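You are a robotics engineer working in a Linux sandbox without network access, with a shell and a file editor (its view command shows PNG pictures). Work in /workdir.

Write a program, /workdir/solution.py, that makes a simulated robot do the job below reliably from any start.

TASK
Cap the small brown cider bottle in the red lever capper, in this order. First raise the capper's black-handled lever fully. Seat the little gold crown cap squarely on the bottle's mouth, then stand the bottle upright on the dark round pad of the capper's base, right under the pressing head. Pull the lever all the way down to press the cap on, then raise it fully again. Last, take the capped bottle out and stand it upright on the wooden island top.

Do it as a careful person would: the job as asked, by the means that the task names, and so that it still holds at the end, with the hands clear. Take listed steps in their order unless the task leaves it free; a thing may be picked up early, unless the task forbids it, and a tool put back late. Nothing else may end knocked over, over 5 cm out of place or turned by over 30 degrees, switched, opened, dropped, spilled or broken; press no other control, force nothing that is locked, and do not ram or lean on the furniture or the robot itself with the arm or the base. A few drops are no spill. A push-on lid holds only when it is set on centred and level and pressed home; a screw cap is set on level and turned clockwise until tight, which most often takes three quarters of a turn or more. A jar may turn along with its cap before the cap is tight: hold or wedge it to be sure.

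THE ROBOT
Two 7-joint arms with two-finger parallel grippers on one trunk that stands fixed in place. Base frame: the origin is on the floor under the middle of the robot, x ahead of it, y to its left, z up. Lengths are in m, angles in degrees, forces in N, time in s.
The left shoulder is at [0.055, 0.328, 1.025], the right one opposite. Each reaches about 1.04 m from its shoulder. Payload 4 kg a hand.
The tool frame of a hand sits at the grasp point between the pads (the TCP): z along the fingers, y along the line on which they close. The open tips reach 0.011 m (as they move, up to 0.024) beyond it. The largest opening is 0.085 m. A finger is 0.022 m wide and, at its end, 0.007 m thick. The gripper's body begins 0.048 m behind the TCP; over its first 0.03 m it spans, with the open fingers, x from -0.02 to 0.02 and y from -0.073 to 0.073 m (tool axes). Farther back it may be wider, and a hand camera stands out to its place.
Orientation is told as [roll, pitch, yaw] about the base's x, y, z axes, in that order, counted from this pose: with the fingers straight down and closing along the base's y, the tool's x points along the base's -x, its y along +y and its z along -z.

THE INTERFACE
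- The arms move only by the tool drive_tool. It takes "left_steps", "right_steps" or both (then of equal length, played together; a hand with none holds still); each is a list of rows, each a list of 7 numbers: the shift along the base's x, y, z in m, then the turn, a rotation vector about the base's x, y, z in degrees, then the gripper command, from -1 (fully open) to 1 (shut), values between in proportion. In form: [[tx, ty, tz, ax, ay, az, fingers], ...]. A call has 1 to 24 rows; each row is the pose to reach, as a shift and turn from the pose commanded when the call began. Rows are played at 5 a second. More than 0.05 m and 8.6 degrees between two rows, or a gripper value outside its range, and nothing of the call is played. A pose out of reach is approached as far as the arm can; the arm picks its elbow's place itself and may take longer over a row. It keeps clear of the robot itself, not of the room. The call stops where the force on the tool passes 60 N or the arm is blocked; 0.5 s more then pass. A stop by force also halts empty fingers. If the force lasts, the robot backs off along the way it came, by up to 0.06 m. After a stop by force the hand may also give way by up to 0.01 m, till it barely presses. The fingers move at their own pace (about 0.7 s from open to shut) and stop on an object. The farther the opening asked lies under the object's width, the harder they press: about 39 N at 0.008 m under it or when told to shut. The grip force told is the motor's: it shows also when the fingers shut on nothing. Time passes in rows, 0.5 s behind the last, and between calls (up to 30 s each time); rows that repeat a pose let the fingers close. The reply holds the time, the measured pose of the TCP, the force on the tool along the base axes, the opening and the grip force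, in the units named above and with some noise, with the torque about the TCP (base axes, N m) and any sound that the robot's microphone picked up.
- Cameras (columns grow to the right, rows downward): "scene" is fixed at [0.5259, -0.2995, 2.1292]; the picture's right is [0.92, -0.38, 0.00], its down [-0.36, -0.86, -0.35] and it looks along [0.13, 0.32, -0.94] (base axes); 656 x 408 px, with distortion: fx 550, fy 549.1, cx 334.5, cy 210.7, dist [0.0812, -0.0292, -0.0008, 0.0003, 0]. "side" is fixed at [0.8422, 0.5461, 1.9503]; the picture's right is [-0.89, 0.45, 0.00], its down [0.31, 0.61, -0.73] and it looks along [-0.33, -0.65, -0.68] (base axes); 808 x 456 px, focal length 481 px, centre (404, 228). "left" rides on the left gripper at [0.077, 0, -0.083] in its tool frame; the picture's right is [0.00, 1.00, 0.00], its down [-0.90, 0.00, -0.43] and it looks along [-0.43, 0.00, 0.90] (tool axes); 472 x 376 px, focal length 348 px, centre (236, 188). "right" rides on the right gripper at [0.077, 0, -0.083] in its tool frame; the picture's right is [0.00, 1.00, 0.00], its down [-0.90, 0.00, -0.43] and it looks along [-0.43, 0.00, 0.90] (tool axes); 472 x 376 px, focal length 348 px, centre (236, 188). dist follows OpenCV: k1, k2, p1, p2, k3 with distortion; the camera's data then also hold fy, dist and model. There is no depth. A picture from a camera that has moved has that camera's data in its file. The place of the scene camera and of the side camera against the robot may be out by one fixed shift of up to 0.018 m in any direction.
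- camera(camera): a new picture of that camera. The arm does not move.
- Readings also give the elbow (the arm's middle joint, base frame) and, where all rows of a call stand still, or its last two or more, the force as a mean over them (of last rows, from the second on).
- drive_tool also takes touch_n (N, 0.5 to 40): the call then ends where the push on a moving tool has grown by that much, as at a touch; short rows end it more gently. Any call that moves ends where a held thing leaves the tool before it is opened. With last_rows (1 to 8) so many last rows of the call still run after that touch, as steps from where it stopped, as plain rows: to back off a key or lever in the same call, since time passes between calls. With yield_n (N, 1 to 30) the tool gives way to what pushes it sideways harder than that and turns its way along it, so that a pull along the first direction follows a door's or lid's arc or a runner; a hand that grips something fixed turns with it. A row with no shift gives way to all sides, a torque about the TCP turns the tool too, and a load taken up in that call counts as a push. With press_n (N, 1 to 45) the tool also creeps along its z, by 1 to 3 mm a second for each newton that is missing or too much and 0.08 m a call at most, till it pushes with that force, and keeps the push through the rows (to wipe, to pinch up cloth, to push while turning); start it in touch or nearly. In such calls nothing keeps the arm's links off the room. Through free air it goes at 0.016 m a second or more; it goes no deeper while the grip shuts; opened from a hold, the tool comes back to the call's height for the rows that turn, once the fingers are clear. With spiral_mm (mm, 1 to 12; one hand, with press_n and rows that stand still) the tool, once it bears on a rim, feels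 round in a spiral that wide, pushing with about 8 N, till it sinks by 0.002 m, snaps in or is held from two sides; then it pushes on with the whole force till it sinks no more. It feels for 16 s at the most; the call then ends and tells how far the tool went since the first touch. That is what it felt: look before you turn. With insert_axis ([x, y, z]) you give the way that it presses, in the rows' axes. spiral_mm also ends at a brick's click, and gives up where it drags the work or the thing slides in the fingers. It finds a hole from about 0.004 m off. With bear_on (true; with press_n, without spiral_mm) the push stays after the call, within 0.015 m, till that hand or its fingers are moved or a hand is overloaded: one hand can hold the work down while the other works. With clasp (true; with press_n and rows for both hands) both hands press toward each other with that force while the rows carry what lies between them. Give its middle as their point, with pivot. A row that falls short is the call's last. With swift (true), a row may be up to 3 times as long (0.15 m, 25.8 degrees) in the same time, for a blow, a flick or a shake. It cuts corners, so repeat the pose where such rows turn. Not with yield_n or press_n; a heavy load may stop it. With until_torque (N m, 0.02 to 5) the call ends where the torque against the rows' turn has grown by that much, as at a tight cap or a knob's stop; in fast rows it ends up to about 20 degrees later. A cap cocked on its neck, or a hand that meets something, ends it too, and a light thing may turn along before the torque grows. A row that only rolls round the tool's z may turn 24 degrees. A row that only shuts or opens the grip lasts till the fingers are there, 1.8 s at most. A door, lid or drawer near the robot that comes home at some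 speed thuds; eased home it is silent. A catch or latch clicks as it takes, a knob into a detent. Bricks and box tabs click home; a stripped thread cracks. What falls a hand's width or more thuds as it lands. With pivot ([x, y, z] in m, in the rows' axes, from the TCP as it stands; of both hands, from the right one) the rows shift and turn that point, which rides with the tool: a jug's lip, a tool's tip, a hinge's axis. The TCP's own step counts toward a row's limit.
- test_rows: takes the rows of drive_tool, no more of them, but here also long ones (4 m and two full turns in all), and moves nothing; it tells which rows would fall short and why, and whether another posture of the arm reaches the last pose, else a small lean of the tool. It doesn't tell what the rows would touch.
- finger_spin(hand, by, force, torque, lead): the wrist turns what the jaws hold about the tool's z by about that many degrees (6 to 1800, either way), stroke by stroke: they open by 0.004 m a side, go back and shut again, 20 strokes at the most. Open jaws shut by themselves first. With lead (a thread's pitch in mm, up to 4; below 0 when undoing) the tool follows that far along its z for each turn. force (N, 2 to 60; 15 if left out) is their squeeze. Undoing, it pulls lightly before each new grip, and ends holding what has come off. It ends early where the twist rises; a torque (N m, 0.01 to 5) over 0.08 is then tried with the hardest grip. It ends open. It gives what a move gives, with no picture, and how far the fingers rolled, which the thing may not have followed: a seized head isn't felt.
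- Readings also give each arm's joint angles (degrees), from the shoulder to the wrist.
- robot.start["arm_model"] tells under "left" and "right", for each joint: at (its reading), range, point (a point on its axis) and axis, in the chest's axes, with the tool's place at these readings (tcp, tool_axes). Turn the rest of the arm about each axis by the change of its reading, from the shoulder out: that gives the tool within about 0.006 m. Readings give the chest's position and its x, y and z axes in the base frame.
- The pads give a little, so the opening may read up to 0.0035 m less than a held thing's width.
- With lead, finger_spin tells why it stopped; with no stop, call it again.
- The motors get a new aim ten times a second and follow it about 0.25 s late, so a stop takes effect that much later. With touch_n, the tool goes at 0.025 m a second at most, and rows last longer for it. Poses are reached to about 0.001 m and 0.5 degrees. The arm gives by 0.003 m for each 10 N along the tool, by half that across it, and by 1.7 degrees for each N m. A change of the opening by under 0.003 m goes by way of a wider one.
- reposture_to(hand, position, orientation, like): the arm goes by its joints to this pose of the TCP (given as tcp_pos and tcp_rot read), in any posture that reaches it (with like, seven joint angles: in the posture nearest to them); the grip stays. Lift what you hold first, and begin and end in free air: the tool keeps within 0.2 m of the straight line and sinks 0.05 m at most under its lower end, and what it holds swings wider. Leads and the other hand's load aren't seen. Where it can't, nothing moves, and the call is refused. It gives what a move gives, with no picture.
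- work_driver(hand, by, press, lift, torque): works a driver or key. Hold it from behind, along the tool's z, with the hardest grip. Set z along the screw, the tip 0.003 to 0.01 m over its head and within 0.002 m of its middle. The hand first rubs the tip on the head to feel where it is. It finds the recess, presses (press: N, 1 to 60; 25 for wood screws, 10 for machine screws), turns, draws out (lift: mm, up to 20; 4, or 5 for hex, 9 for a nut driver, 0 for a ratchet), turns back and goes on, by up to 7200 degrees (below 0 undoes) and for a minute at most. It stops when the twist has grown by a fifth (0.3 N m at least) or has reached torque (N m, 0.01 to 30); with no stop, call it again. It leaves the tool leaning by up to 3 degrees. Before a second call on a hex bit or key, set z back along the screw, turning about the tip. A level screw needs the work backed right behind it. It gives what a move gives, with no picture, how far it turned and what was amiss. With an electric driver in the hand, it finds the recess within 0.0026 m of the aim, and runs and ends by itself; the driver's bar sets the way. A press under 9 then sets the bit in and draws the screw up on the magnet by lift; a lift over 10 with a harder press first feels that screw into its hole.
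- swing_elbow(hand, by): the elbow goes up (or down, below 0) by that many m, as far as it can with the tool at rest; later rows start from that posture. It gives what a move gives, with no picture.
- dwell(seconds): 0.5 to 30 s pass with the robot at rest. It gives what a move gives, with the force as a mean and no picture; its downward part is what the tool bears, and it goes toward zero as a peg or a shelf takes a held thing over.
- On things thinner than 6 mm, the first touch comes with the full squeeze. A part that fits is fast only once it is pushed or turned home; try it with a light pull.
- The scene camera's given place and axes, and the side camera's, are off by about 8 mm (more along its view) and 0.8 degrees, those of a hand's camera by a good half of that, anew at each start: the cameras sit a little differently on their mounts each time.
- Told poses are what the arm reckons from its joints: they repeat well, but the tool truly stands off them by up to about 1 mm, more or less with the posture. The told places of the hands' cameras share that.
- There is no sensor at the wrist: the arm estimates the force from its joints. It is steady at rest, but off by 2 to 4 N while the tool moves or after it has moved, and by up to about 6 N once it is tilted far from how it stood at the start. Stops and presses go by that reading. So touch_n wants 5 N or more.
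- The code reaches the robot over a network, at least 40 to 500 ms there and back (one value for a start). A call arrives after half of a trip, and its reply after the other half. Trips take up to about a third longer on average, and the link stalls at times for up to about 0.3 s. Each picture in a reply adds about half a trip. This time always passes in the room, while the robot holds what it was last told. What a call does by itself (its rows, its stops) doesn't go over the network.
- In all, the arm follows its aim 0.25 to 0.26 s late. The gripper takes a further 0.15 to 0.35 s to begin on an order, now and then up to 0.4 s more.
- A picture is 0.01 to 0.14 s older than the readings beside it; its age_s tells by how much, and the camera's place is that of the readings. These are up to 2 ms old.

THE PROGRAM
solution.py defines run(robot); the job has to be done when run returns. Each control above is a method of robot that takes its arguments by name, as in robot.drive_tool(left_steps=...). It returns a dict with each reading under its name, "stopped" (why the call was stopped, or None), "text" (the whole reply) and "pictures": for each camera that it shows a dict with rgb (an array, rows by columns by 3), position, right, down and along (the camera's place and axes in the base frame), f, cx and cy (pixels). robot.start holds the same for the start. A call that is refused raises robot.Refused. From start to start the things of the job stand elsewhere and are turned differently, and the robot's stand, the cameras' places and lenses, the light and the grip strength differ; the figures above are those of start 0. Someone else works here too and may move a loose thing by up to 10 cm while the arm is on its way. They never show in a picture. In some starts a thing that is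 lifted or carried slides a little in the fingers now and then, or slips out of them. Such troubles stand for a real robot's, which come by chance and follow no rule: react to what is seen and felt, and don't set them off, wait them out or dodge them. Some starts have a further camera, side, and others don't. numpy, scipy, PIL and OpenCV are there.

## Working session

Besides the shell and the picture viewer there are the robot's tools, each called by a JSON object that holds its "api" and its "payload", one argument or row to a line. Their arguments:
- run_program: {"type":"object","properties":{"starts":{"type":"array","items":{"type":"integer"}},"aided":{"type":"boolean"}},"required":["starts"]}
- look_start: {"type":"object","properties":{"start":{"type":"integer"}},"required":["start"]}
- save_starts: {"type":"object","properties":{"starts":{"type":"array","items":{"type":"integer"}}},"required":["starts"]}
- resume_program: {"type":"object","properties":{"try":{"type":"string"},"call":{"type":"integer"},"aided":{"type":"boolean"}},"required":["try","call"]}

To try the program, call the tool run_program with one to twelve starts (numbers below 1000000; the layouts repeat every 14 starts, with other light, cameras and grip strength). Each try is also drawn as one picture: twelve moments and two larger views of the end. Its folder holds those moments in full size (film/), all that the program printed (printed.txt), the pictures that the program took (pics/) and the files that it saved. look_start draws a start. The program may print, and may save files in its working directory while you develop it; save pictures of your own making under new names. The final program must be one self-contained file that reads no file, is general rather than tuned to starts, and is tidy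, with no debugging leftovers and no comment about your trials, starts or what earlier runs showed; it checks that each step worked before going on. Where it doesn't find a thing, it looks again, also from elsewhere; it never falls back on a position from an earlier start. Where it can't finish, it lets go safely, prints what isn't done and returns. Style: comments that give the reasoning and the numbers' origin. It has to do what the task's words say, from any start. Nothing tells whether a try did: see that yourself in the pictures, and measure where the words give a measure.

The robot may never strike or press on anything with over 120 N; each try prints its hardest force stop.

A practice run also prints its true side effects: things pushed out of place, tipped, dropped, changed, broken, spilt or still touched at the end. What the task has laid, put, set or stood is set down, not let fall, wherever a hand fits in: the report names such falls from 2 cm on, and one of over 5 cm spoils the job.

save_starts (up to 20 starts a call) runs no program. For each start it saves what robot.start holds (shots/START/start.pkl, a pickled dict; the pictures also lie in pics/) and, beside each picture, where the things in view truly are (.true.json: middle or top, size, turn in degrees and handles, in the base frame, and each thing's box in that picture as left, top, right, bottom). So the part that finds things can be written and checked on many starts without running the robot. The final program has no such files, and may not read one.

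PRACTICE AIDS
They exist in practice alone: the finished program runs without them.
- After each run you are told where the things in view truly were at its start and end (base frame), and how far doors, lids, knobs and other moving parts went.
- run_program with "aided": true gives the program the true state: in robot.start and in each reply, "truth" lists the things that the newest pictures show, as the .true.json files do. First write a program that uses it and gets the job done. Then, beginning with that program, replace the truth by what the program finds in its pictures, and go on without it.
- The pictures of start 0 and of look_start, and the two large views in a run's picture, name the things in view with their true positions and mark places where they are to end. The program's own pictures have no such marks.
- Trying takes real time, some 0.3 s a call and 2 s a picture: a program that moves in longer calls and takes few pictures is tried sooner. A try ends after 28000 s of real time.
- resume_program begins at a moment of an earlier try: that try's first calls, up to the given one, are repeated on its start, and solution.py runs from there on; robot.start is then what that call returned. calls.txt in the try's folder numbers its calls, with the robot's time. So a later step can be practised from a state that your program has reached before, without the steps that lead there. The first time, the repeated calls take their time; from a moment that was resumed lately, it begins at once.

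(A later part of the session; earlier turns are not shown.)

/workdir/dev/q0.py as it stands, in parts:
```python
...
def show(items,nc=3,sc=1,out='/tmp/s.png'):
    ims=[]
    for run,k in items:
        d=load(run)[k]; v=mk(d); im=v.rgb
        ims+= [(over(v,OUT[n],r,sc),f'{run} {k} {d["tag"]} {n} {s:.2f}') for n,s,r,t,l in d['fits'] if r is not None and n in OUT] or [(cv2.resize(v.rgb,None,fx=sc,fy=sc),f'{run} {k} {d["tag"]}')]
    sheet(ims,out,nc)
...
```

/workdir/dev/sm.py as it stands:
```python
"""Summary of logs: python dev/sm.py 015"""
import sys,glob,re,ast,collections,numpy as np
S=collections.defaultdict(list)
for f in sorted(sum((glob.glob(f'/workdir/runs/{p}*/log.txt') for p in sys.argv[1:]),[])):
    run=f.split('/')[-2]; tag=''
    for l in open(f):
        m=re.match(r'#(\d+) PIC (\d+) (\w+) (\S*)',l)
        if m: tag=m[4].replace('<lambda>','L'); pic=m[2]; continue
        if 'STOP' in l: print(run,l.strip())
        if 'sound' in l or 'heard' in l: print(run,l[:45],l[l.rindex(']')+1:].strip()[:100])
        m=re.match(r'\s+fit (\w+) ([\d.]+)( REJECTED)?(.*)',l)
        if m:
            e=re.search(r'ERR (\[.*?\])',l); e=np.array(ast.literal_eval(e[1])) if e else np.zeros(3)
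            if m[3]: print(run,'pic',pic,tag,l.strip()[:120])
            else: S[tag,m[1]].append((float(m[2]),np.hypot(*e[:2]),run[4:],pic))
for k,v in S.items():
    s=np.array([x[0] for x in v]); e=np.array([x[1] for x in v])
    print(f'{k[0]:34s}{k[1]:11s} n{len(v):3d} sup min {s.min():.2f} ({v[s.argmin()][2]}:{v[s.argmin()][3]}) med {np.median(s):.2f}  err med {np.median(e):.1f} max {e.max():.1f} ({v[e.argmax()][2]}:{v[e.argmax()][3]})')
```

{"api": "run_program", "payload": {
  "starts": [205,210,201,203],
  "aided": true
}}

```text
start 205: the program ran to its end; ended at 34 s after 21 calls; force stops 0; side effects: none; picture: runs/016_start205/film.png
truly, at the start (base frame, m): bottle capper lever middle [0.678, -0.033, 1.13], turned to 10.0 degrees (shut -88.0, open 10.0); crown cap middle [0.552, -0.003, 0.863], turned -67.0 degrees; small cider bottle mouth top [0.595, 0.257, 1.1], turned 102.0 degrees; small cider bottle middle [0.595, 0.257, 0.98], turned 102.0 degrees; bottle capper bottle stand top [0.678, -0.11, 0.88], turned -180.0 degrees; bottling island top [0.6, 0.0, 0.86], turned 90.0 degrees; cider vat tap middle [0.812, 0.28, 1.055], turned to 0.0 degrees (shut 0.0, open 60.0)
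truly, at the end (base frame, m): bottle capper lever middle [0.678, -0.033, 1.13], turned to 10.0 degrees (shut -88.0, open 10.0); crown cap middle [0.552, -0.003, 0.863], turned -67.0 degrees; small cider bottle mouth top [0.595, 0.257, 1.1], turned 102.0 degrees; small cider bottle middle [0.595, 0.257, 0.98], turned 102.0 degrees; bottle capper bottle stand top [0.678, -0.11, 0.88], turned -180.0 degrees; bottling island top [0.6, 0.0, 0.86], turned 90.0 degrees
truly, parts that move: bottle capper lever turns from -88 (shut) to 10 (open) degrees: 10 at the start, 10 to 10 on the way, 10 at the end; cider vat tap turns from 0 (shut) to 60 (open) degrees: 0 at the start, 0 to 0 on the way, 0 at the end
Stopped: the lever can't be found.  Not done: raising the lever, seating the cap, pressing the cap on, standing the capped bottle on the island.

start 210: the program ran to its end; ended at 177 s after 138 calls; force stops 0; side effects: none; picture: runs/016_start210/film.png
truly, at the start (base frame, m): bottle capper lever middle [0.77, -0.033, 1.13], turned to 10.0 degrees (shut -88.0, open 10.0); crown cap middle [0.599, -0.027, 0.863], turned -116.0 degrees; small cider bottle mouth top [0.606, 0.166, 1.1], turned 10.0 degrees; small cider bottle middle [0.606, 0.166, 0.98], turned 10.0 degrees; bottle capper bottle stand top [0.77, -0.11, 0.88], turned -180.0 degrees; bottling island top [0.6, 0.0, 0.86], turned 90.0 degrees
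truly, at the end (base frame, m): bottle capper lever middle [0.77, -0.188, 1.325], turned to -88.0 degrees (shut -88.0, open 10.0); crown cap middle [0.607, 0.168, 1.103], turned -105.0 degrees; small cider bottle mouth top [0.607, 0.168, 1.1], turned 10.0 degrees; small cider bottle middle [0.607, 0.168, 0.98], turned 10.0 degrees; bottle capper bottle stand top [0.77, -0.11, 0.88], turned -180.0 degrees; bottling island top [0.6, 0.0, 0.86], turned 90.0 degrees
truly, parts that move: bottle capper lever turns from -88 (shut) to 10 (open) degrees: 10 at the start, -88 to 10 on the way, -88 at the end; cider vat tap turns from 0 (shut) to 60 (open) degrees: 0 at the start, 0 to 0 on the way, 0 at the end; bottling island middle top drawer slides from 0 (shut) to 190 (open) mm: 0 at the start, 0 to 0 on the way, 0 at the end; cider vat lid turns from 0 (shut) to 100 (open) degrees: -0 at the start, -0 to -0 on the way, -0 at the end; bottling island middle middle drawer slides from 0 (shut) to 190 (open) mm: 0 at the start, 0 to 0 on the way, 0 at the end; bottling island right top drawer slides from 0 (shut) to 190 (open) mm: -0 at the start, -0 to -0 on the way, -0 at the end; cherry stoner stone drawer slides from 0 (shut) to 75 (open) mm: 0 at the start, 0 to 0 on the way, 0 at the end

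start 201: the program ran to its end; ended at 184 s after 137 calls; force stops 0; side effects: none; picture: runs/016_start201/film.png
truly, at the start (base frame, m): bottle capper lever middle [0.818, -0.083, 1.13], turned to 10.0 degrees (shut -88.0, open 10.0); crown cap middle [0.577, -0.102, 0.863], turned -66.0 degrees; small cider bottle mouth top [0.589, 0.131, 1.1], turned -63.0 degrees; small cider bottle middle [0.589, 0.131, 0.98], turned -63.0 degrees; bottle capper bottle stand top [0.818, -0.16, 0.88], turned -180.0 degrees; bottling island top [0.6, -0.05, 0.86], turned 90.0 degrees
truly, at the end (base frame, m): bottle capper lever middle [0.818, -0.238, 1.325], turned to -88.0 degrees (shut -88.0, open 10.0); crown cap middle [0.606, 0.132, 1.103], turned -53.0 degrees; small cider bottle mouth top [0.607, 0.131, 1.1], turned -65.0 degrees; small cider bottle middle [0.607, 0.131, 0.98], turned -65.0 degrees; bottle capper bottle stand top [0.818, -0.16, 0.88], turned -180.0 degrees; bottling island top [0.6, -0.05, 0.86], turned 90.0 degrees
truly, parts that move: bottle capper lever turns from -88 (shut) to 10 (open) degrees: 10 at the start, -88 to 10 on the way, -88 at the end; cider vat tap turns from 0 (shut) to 60 (open) degrees: 0 at the start, 0 to 0 on the way, 0 at the end; bottling island middle top drawer slides from 0 (shut) to 190 (open) mm: 0 at the start, 0 to 0 on the way, 0 at the end; cider vat lid turns from 0 (shut) to 100 (open) degrees: -0 at the start, -0 to -0 on the way, -0 at the end; bottling island right top drawer slides from 0 (shut) to 190 (open) mm: -0 at the start, -0 to -0 on the way, -0 at the end; bottling island middle middle drawer slides from 0 (shut) to 190 (open) mm: 0 at the start, 0 to 0 on the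 way, 0 at the end; cherry stoner stone drawer slides from 0 (shut) to 75 (open) mm: 0 at the start, 0 to 0 on the way, 0 at the end

start 203: the program ran to its end; ended at 246 s after 143 calls; force stops 0; side effects: crown cap was dropped, not set down; picture: runs/016_start203/film.png
truly, at the start (base frame, m): bottle capper lever middle [0.862, 0.017, 1.13], turned to 10.0 degrees (shut -88.0, open 10.0); crown cap middle [0.644, 0.012, 0.863], turned 21.0 degrees; small cider bottle mouth top [0.645, 0.265, 1.1], turned -114.0 degrees; small cider bottle middle [0.645, 0.265, 0.98], turned -114.0 degrees; bottle capper bottle stand top [0.862, -0.06, 0.88], turned -180.0 degrees; bottling island top [0.65, 0.05, 0.86], turned 90.0 degrees
truly, at the end (base frame, m): bottle capper lever middle [0.862, -0.138, 1.325], turned to -88.0 degrees (shut -88.0, open 10.0); crown cap middle [0.626, 0.238, 0.863], turned 39.0 degrees; small cider bottle mouth top [0.668, 0.28, 1.102], turned -120.0 degrees; small cider bottle middle [0.656, 0.267, 0.983], turned -120.0 degrees; bottle capper bottle stand top [0.862, -0.06, 0.88], turned -180.0 degrees; bottling island top [0.65, 0.05, 0.86], turned 90.0 degrees
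truly, parts that move: bottle capper lever turns from -88 (shut) to 10 (open) degrees: 10 at the start, -88 to 10 on the way, -88 at the end; cider vat tap turns from 0 (shut) to 60 (open) degrees: 0 at the start, 0 to 0 on the way, 0 at the end; bottling island middle top drawer slides from 0 (shut) to 190 (open) mm: 0 at the start, 0 to 0 on the way, 0 at the end; cider vat lid turns from 0 (shut) to 100 (open) degrees: -0 at the start, -0 to -0 on the way, -0 at the end; bottling island right top drawer slides from 0 (shut) to 190 (open) mm: -0 at the start, -0 to -0 on the way, -0 at the end; cherry stoner stone drawer slides from 0 (shut) to 75 (open) mm: 0 at the start, 0 to 0 on the way, 0 at the end
Stopped: the cap can't be found.  Not done: seating the cap, pressing the cap on, standing the capped bottle on the island.
```

```bash
cd /workdir; python dev/sm.py 016 | cut -c1-170; grep -v "^#.* t[0-9]" runs/016_start205/log.txt | cut -c1-150; sed -n '/^#11[0-9]/,/^#13[3-9]/p' runs/016_start203/log.txt | cut -c1-170
```

```text
016_start201 pic 25 straighten_bottle<put_bottle fit bottle 0.66 REJECTED [819.7, -161.8, 892.8] [0.9, -0.1] ERR [0.9, 0, 0]
016_start201 pic 37 straighten_bottle<put_bottle fit bottle 0.69 REJECTED [818.5, -160.6, 893.8] [1.0, -0.2] ERR [0.9, 0, 0]
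016_start203 #122 t206 r put_bottle<carry_bottle           heard=thud
016_start203 pic 41 inspect_bottle<carry_bottle fit cap 0.48 REJECTED [660.5, 272.5, 1100.6] [5.2, 5.4] ERR [34.5, 34.5, 240.6]
016_start203 pic 42 on_the_ground<seek_cap fit cap 0.68 REJECTED [626.0, 239.6, 860.3] [0.0, 0.0] ERR [-0.0, 1.6, 0.3]
016_start203 pic 43 on_the_ground<seek_cap fit cap 0.60 REJECTED [625.4, 237.0, 860.3] [0.0, 0.0] ERR [-0.6, -1.0, 0.3]
016_start203 pic 44 on_the_ground<seek_cap fit cap 0.63 REJECTED [643.8, -605.9, 860.3] [0.0, 0.0] ERR [17.8, -843.9, 0.3]
016_start203 pic 45 on_the_ground<seek_cap fit cap 0.65 REJECTED [624.9, 237.3, 860.3] [0.0, 0.0] ERR [-1.1, -0.7, 0.3]
016_start205 pic 5 L<raise_lever fit lever 0.41 REJECTED [678.6, -113.2, 861.4] [0.1, -7.8] ERR [0.6, -3.2, 1.4] 0.2
016_start205 pic 6 L<raise_lever fit lever 0.42 REJECTED [678.6, -117.8, 861.4] [0.1, -6.1] ERR [0.6, -7.8, 1.4] 1.9
016_start205 pic 7 L<raise_lever fit lever 0.00 REJECTED [678.6, -110.2, 861.4] [0.1, -11.0] ERR [0.6, -0.2, 1.4] -3.0
survey                            finger      n  8 sup min 0.93 (start201:0) med 0.97  err med 0.0 max 0.0 (start201:0)
locate_capper<survey              plate       n  4 sup min 0.96 (start205:2) med 0.98  err med 1.1 max 1.4 (start210:2)
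L<survey                          front_edge  n  4 sup min 1.00 (start201:3) med 1.00  err med 0.0 max 0.0 (start201:3)
L<survey                          bottle      n  4 sup min 0.84 (start205:4) med 0.96  err med 2.3 max 4.0 (start205:4)
L<raise_lever                     lever       n  3 sup min 0.60 (start210:5) med 0.72  err med 1.0 max 1.6 (start210:5)
locate_capper<watch_capper        plate       n  9 sup min 0.82 (start203:24) med 0.90  err med 3.4 max 8.5 (start201:6)
work_lever<raise_lever            lever       n  6 sup min 0.77 (start210:9) med 0.94  err med 1.2 max 3.7 (start201:9)
turn_lever<work_lever             lever       n  6 sup min 0.87 (start203:8) med 0.98  err med 0.6 max 2.9 (start201:8)
on_the_ground<seek_cap            cap         n  3 sup min 0.88 (start203:10) med 0.92  err med 1.6 max 2.9 (start201:10)
take_cap<seat_cap                 cap         n  9 sup min 0.79 (start203:13) med 0.96  err med 0.8 max 2.1 (start201:11)
watch_cap<take_cap                cap         n  3 sup min 0.71 (start210:14) med 0.79  err med 1.0 max 1.7 (start201:14)
watch_cap<put_cap                 cap         n  9 sup min 0.74 (start210:15) med 0.82  err med 0.5 max 1.9 (start201:17)
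watch_cap<put_cap                 mouth       n  6 sup min 0.98 (start203:15) med 0.99  err med 0.7 max 1.9 (start201:16)
put_cap<seat_cap                  cap         n  3 sup min 0.79 (start203:18) med 0.81  err med 0.4 max 2.0 (start201:18)
inspect_bottle<carry_bottle       bottle      n 12 sup min 0.88 (start210:19) med 0.95  err med 1.8 max 20.5 (start203:41)
inspect_bottle<carry_bottle       cap         n 11 sup min 0.85 (start201:40) med 0.94  err med 0.8 max 2.6 (start201:40)
look_at_bottle<carry_bottle       bottle      n 12 sup min 0.71 (start210:21) med 0.95  err med 1.5 max 3.1 (start201:21)
take_bottle<carry_bottle          bottle      n  6 sup min 0.87 (start210:22) med 0.94  err med 0.7 max 3.0 (start201:22)
straighten_bottle<put_bottle      bottle      n 11 sup min 0.70 (start203:25) med 0.88  err med 0.5 max 9.5 (start203:38)
look_at_bottle<put_bottle         bottle      n  6 sup min 0.66 (start210:39) med 0.79  err med 2.7 max 13.4 (start203:40)
look_at_bottle<put_bottle         pad_rim     n  3 sup min 0.88 (start210:26) med 0.91  err med 0.7 max 2.5 (start201:26)
work_lever<press                  lever       n  6 sup min 0.84 (start210:31) med 0.94  err med 1.2 max 4.0 (start201:31)
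look_at_bottle<carry_bottle       pad_rim     n  6 sup min 0.80 (start201:34) med 0.89  err med 1.1 max 2.9 (start201:35)
#4 PIC 0 left survey TRUE b[595. 257. 860.] 0 c[552.  -3. 860.] 0
      fit finger 0.97 [-4.8, 5.9, 6.5] [0.2, -0.3, 0.2]
#6 PIC 1 right survey TRUE b[595. 257. 860.] 0 c[552.  -3. 860.] 0
      fit finger 0.98 [-0.7, -2.3, -0.2] [0.4, -0.2, -0.0]
#8 PIC 2 right locate_capper<survey TRUE b[595. 257. 860.] 0 c[552.  -3. 860.] 0
      fit plate 0.96 [678.6, -110.2, 861.4] [0.1, 0.0] ERR [0.6, -0.2, 1.4]
#10 PIC 3 left <lambda><survey TRUE b[595. 257. 860.] 0 c[552.  -3. 860.] 0
      fit front_edge 1.00 [527.1, 83.2, 861.4] [-0.0]
#12 PIC 4 left <lambda><survey TRUE b[595. 257. 860.] 0 c[552.  -3. 860.] 0
      fit bottle 0.84 [595.1, 261.0, 861.4] [0.0, 0.0] ERR [0.1, 4.0, 1.4]
#15 PIC 5 right <lambda><raise_lever TRUE b[595. 257. 860.] 0 c[552.  -3. 860.] 0
      fit lever 0.41 REJECTED [678.6, -113.2, 861.4] [0.1, -7.8] ERR [0.6, -3.2, 1.4] 0.2
#17 PIC 6 right <lambda><raise_lever TRUE b[595. 257. 860.] 0 c[552.  -3. 860.] 0
      fit lever 0.42 REJECTED [678.6, -117.8, 861.4] [0.1, -6.1] ERR [0.6, -7.8, 1.4] 1.9
#19 PIC 7 right <lambda><raise_lever TRUE b[595. 257. 860.] 0 c[552.  -3. 860.] 0
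      fit lever 0.00 REJECTED [678.6, -110.2, 861.4] [0.1, -11.0] ERR [0.6, -0.2, 1.4] -3.0
#110 t186 r carry_bottle<bottle_to_table     [ 0.7058 -0.0325  1.22  ] F [2.2, 0.3, -1.5] w 0.0852 J [72, 34, 44, 86, -99, -36, 66]
#111 PIC 33 right inspect_bottle<carry_bottle TRUE b[862. -60. 880.] 0 c[ 862.  -59. 1120.] 0
      fit bottle 0.96 [860.8, -60.7, 880.3] [0.0, 0.0] ERR [-1.2, -0.7, 0.3]
      fit cap 0.94 [862.4, -59.7, 1119.4] [-0.3, -0.9] ERR [0.4, -0.7, -0.6]
#112 t189 r carry_bottle<bottle_to_table     [ 0.7502 -0.0402  1.0852] F [1.5, 0.4, -0.6] w 0.0852 J [68, 49, 47, 90, -82, -30, 35]
#113 PIC 34 right look_at_bottle<carry_bottle TRUE b[862. -60. 880.] 0 c[ 862.  -59. 1120.] 0
      fit bottle 1.00 [863.1, -60.9, 880.3] [0.0, 0.0] ERR [1.1, -0.9, 0.3]
      fit pad_rim 0.89 [862.8, -60.8, 860.3] [-0.2, 89.9] ERR [0.8, -0.8, 0.3]
#114 t191 r carry_bottle<bottle_to_table     [ 0.794  -0.0479  0.9798] F [1.9, 0.1, -1.0] w 0.0852 J [61, 62, 43, 86, -73, -32, 18]
#115 PIC 35 right look_at_bottle<carry_bottle TRUE b[862. -60. 880.] 0 c[ 862.  -59. 1120.] 0
      fit bottle 1.00 [863.4, -60.3, 880.3] [0.0, 0.0] ERR [1.4, -0.3, 0.3]
      fit pad_rim 0.92 [862.0, -59.9, 860.3] [-0.2, 89.9] ERR [-0.0, 0.1, 0.3]
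#116 t193 r take_bottle<carry_bottle         [ 0.8594 -0.0594  0.9797] F [1.6, 0.0, -0.7] w 0.0852 J [54, 66, 43, 74, -77, -27, 25]
#117 PIC 36 right take_bottle<carry_bottle TRUE b[862. -60. 880.] 0 c[ 862.  -59. 1120.] 0
      fit bottle 0.97 [862.9, -60.1, 880.3] [0.0, 0.0] ERR [0.9, -0.1, 0.3]
#118 t196 r take_bottle<carry_bottle         [ 0.8591 -0.0596  0.9802] F [1.6, -0.3, -0.6] w 0.0609 J [54, 66, 43, 74, -77, -27, 25]
#119 t197 r put_bottle<carry_bottle          [ 0.8589 -0.0593  0.994 ] F [2.7, 0.4, -7.4] w 0.0609 J [54, 65, 44, 74, -79, -26, 27]
#120 PIC 37 left straighten_bottle<put_bottle TRUE b[862. -60. 891.] 0 c[ 861.  -58. 1131.] 0
      fit bottle 0.70 [865.9, -63.6, 891.8] [-0.4, 0.1] ERR [-0.5, 0, 0]
#121 t204 r put_bottle<carry_bottle          [0.6717 0.2213 0.994 ] F [1.2, 0.7, 0.1] w 0.0604 J [57, 52, 20, 92, -6, -43, -12]
#122 t206 r put_bottle<carry_bottle          [0.6507 0.2616 0.9956] F [2.5, 0.6, -1.5] w 0.0597 J [55, 53, 17, 90, 3, -43, -15] heard=thud
#123 PIC 38 left straighten_bottle<put_bottle TRUE b[666. 277. 876.] 9 c[627. 239. 860.] 0
      fit bottle 0.89 [667.2, 274.1, 873.5] [-6.7, -6.4] ERR [-9.5, 0, 0]
#124 t209 r straighten_bottle<put_bottle     [0.6505 0.2619 0.9977] F [0.9, 0.7, -0.1] w 0.0597 J [53, 48, 14, 86, 9, -27, -17]
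#125 PIC 39 left straighten_bottle<put_bottle TRUE b[651. 264. 876.] 0 c[627. 239. 860.] 0
      fit bottle 0.80 [651.4, 262.3, 877.1] [0.1, 0.1] ERR [0.1, 0, 0]
#126 t212 r stand_bottle<put_bottle          [0.651  0.2627 0.9871] F [1.4, 1.6, 5.0] w 0.0597 J [53, 50, 14, 86, 8, -29, -17]
#127 t213 r stand_bottle<put_bottle          [0.65   0.2613 0.9868] F [1.1, 1.7, -0.1] w 0.0597 J [53, 49, 14, 86, 8, -28, -17]
#128 t215 r stand_bottle<put_bottle          [0.6503 0.2614 0.9864] F [0.9, 0.8, 0.4] w 0.0852 J [53, 49, 14, 86, 8, -28, -17]
#129 t217 r put_bottle<carry_bottle          [0.6026 0.2149 0.961 ] F [1.0, 2.3, -0.8] w 0.0852 J [56, 52, 17, 104, 1, -57, -14]
#130 PIC 40 right look_at_bottle<put_bottle TRUE b[644. 254. 864.] 8 c[626. 238. 860.] 2
      fit bottle 0.76 [652.5, 264.4, 860.3] [0.0, 0.0] ERR [8.5, 10.4, -3.7]
#131 t220 r leave_bottle<carry_bottle        [0.538  0.1522 1.1998] F [0.9, 2.5, 0.8] w 0.0852 J [60, 16, 18, 110, 7, -28, -11]
#132 PIC 41 right inspect_bottle<carry_bottle TRUE b[644. 254. 864.] 8 c[626. 238. 860.] 2
      fit bottle 0.95 [657.6, 269.3, 860.3] [0.0, 0.0] ERR [13.6, 15.3, -3.7]
      fit cap 0.48 REJECTED [660.5, 272.5, 1100.6] [5.2, 5.4] ERR [34.5, 34.5, 240.6]
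#133 t224 r seat_cap                         [ 0.5193 -0.4198  1.3601] F [2.1, 2.1, -2.2] w 0.0852 J [51, -25, 42, 135, -21, -49, 36]
```

```bash
cd /workdir && python - <<'EOF'
import sys; sys.path.insert(0,'dev')
from q0 import *
show([('016_start205',5),('016_start205',6),('016_start203',37),('016_start203',38),('016_start203',42),('016_start201',25)],nc=3,sc=1.4)
EOF
grep -h "grip" runs/016_start203/calls.txt | head -3; sed -n '118,123p' runs/016_start203/calls.txt | cut -c1-200
```

```text
118 196.0 s drive_tool
119 197.4 s drive_tool
120 197.8 s camera
121 203.8 s drive_tool
122 206.0 s drive_tool
123 206.4 s camera
```

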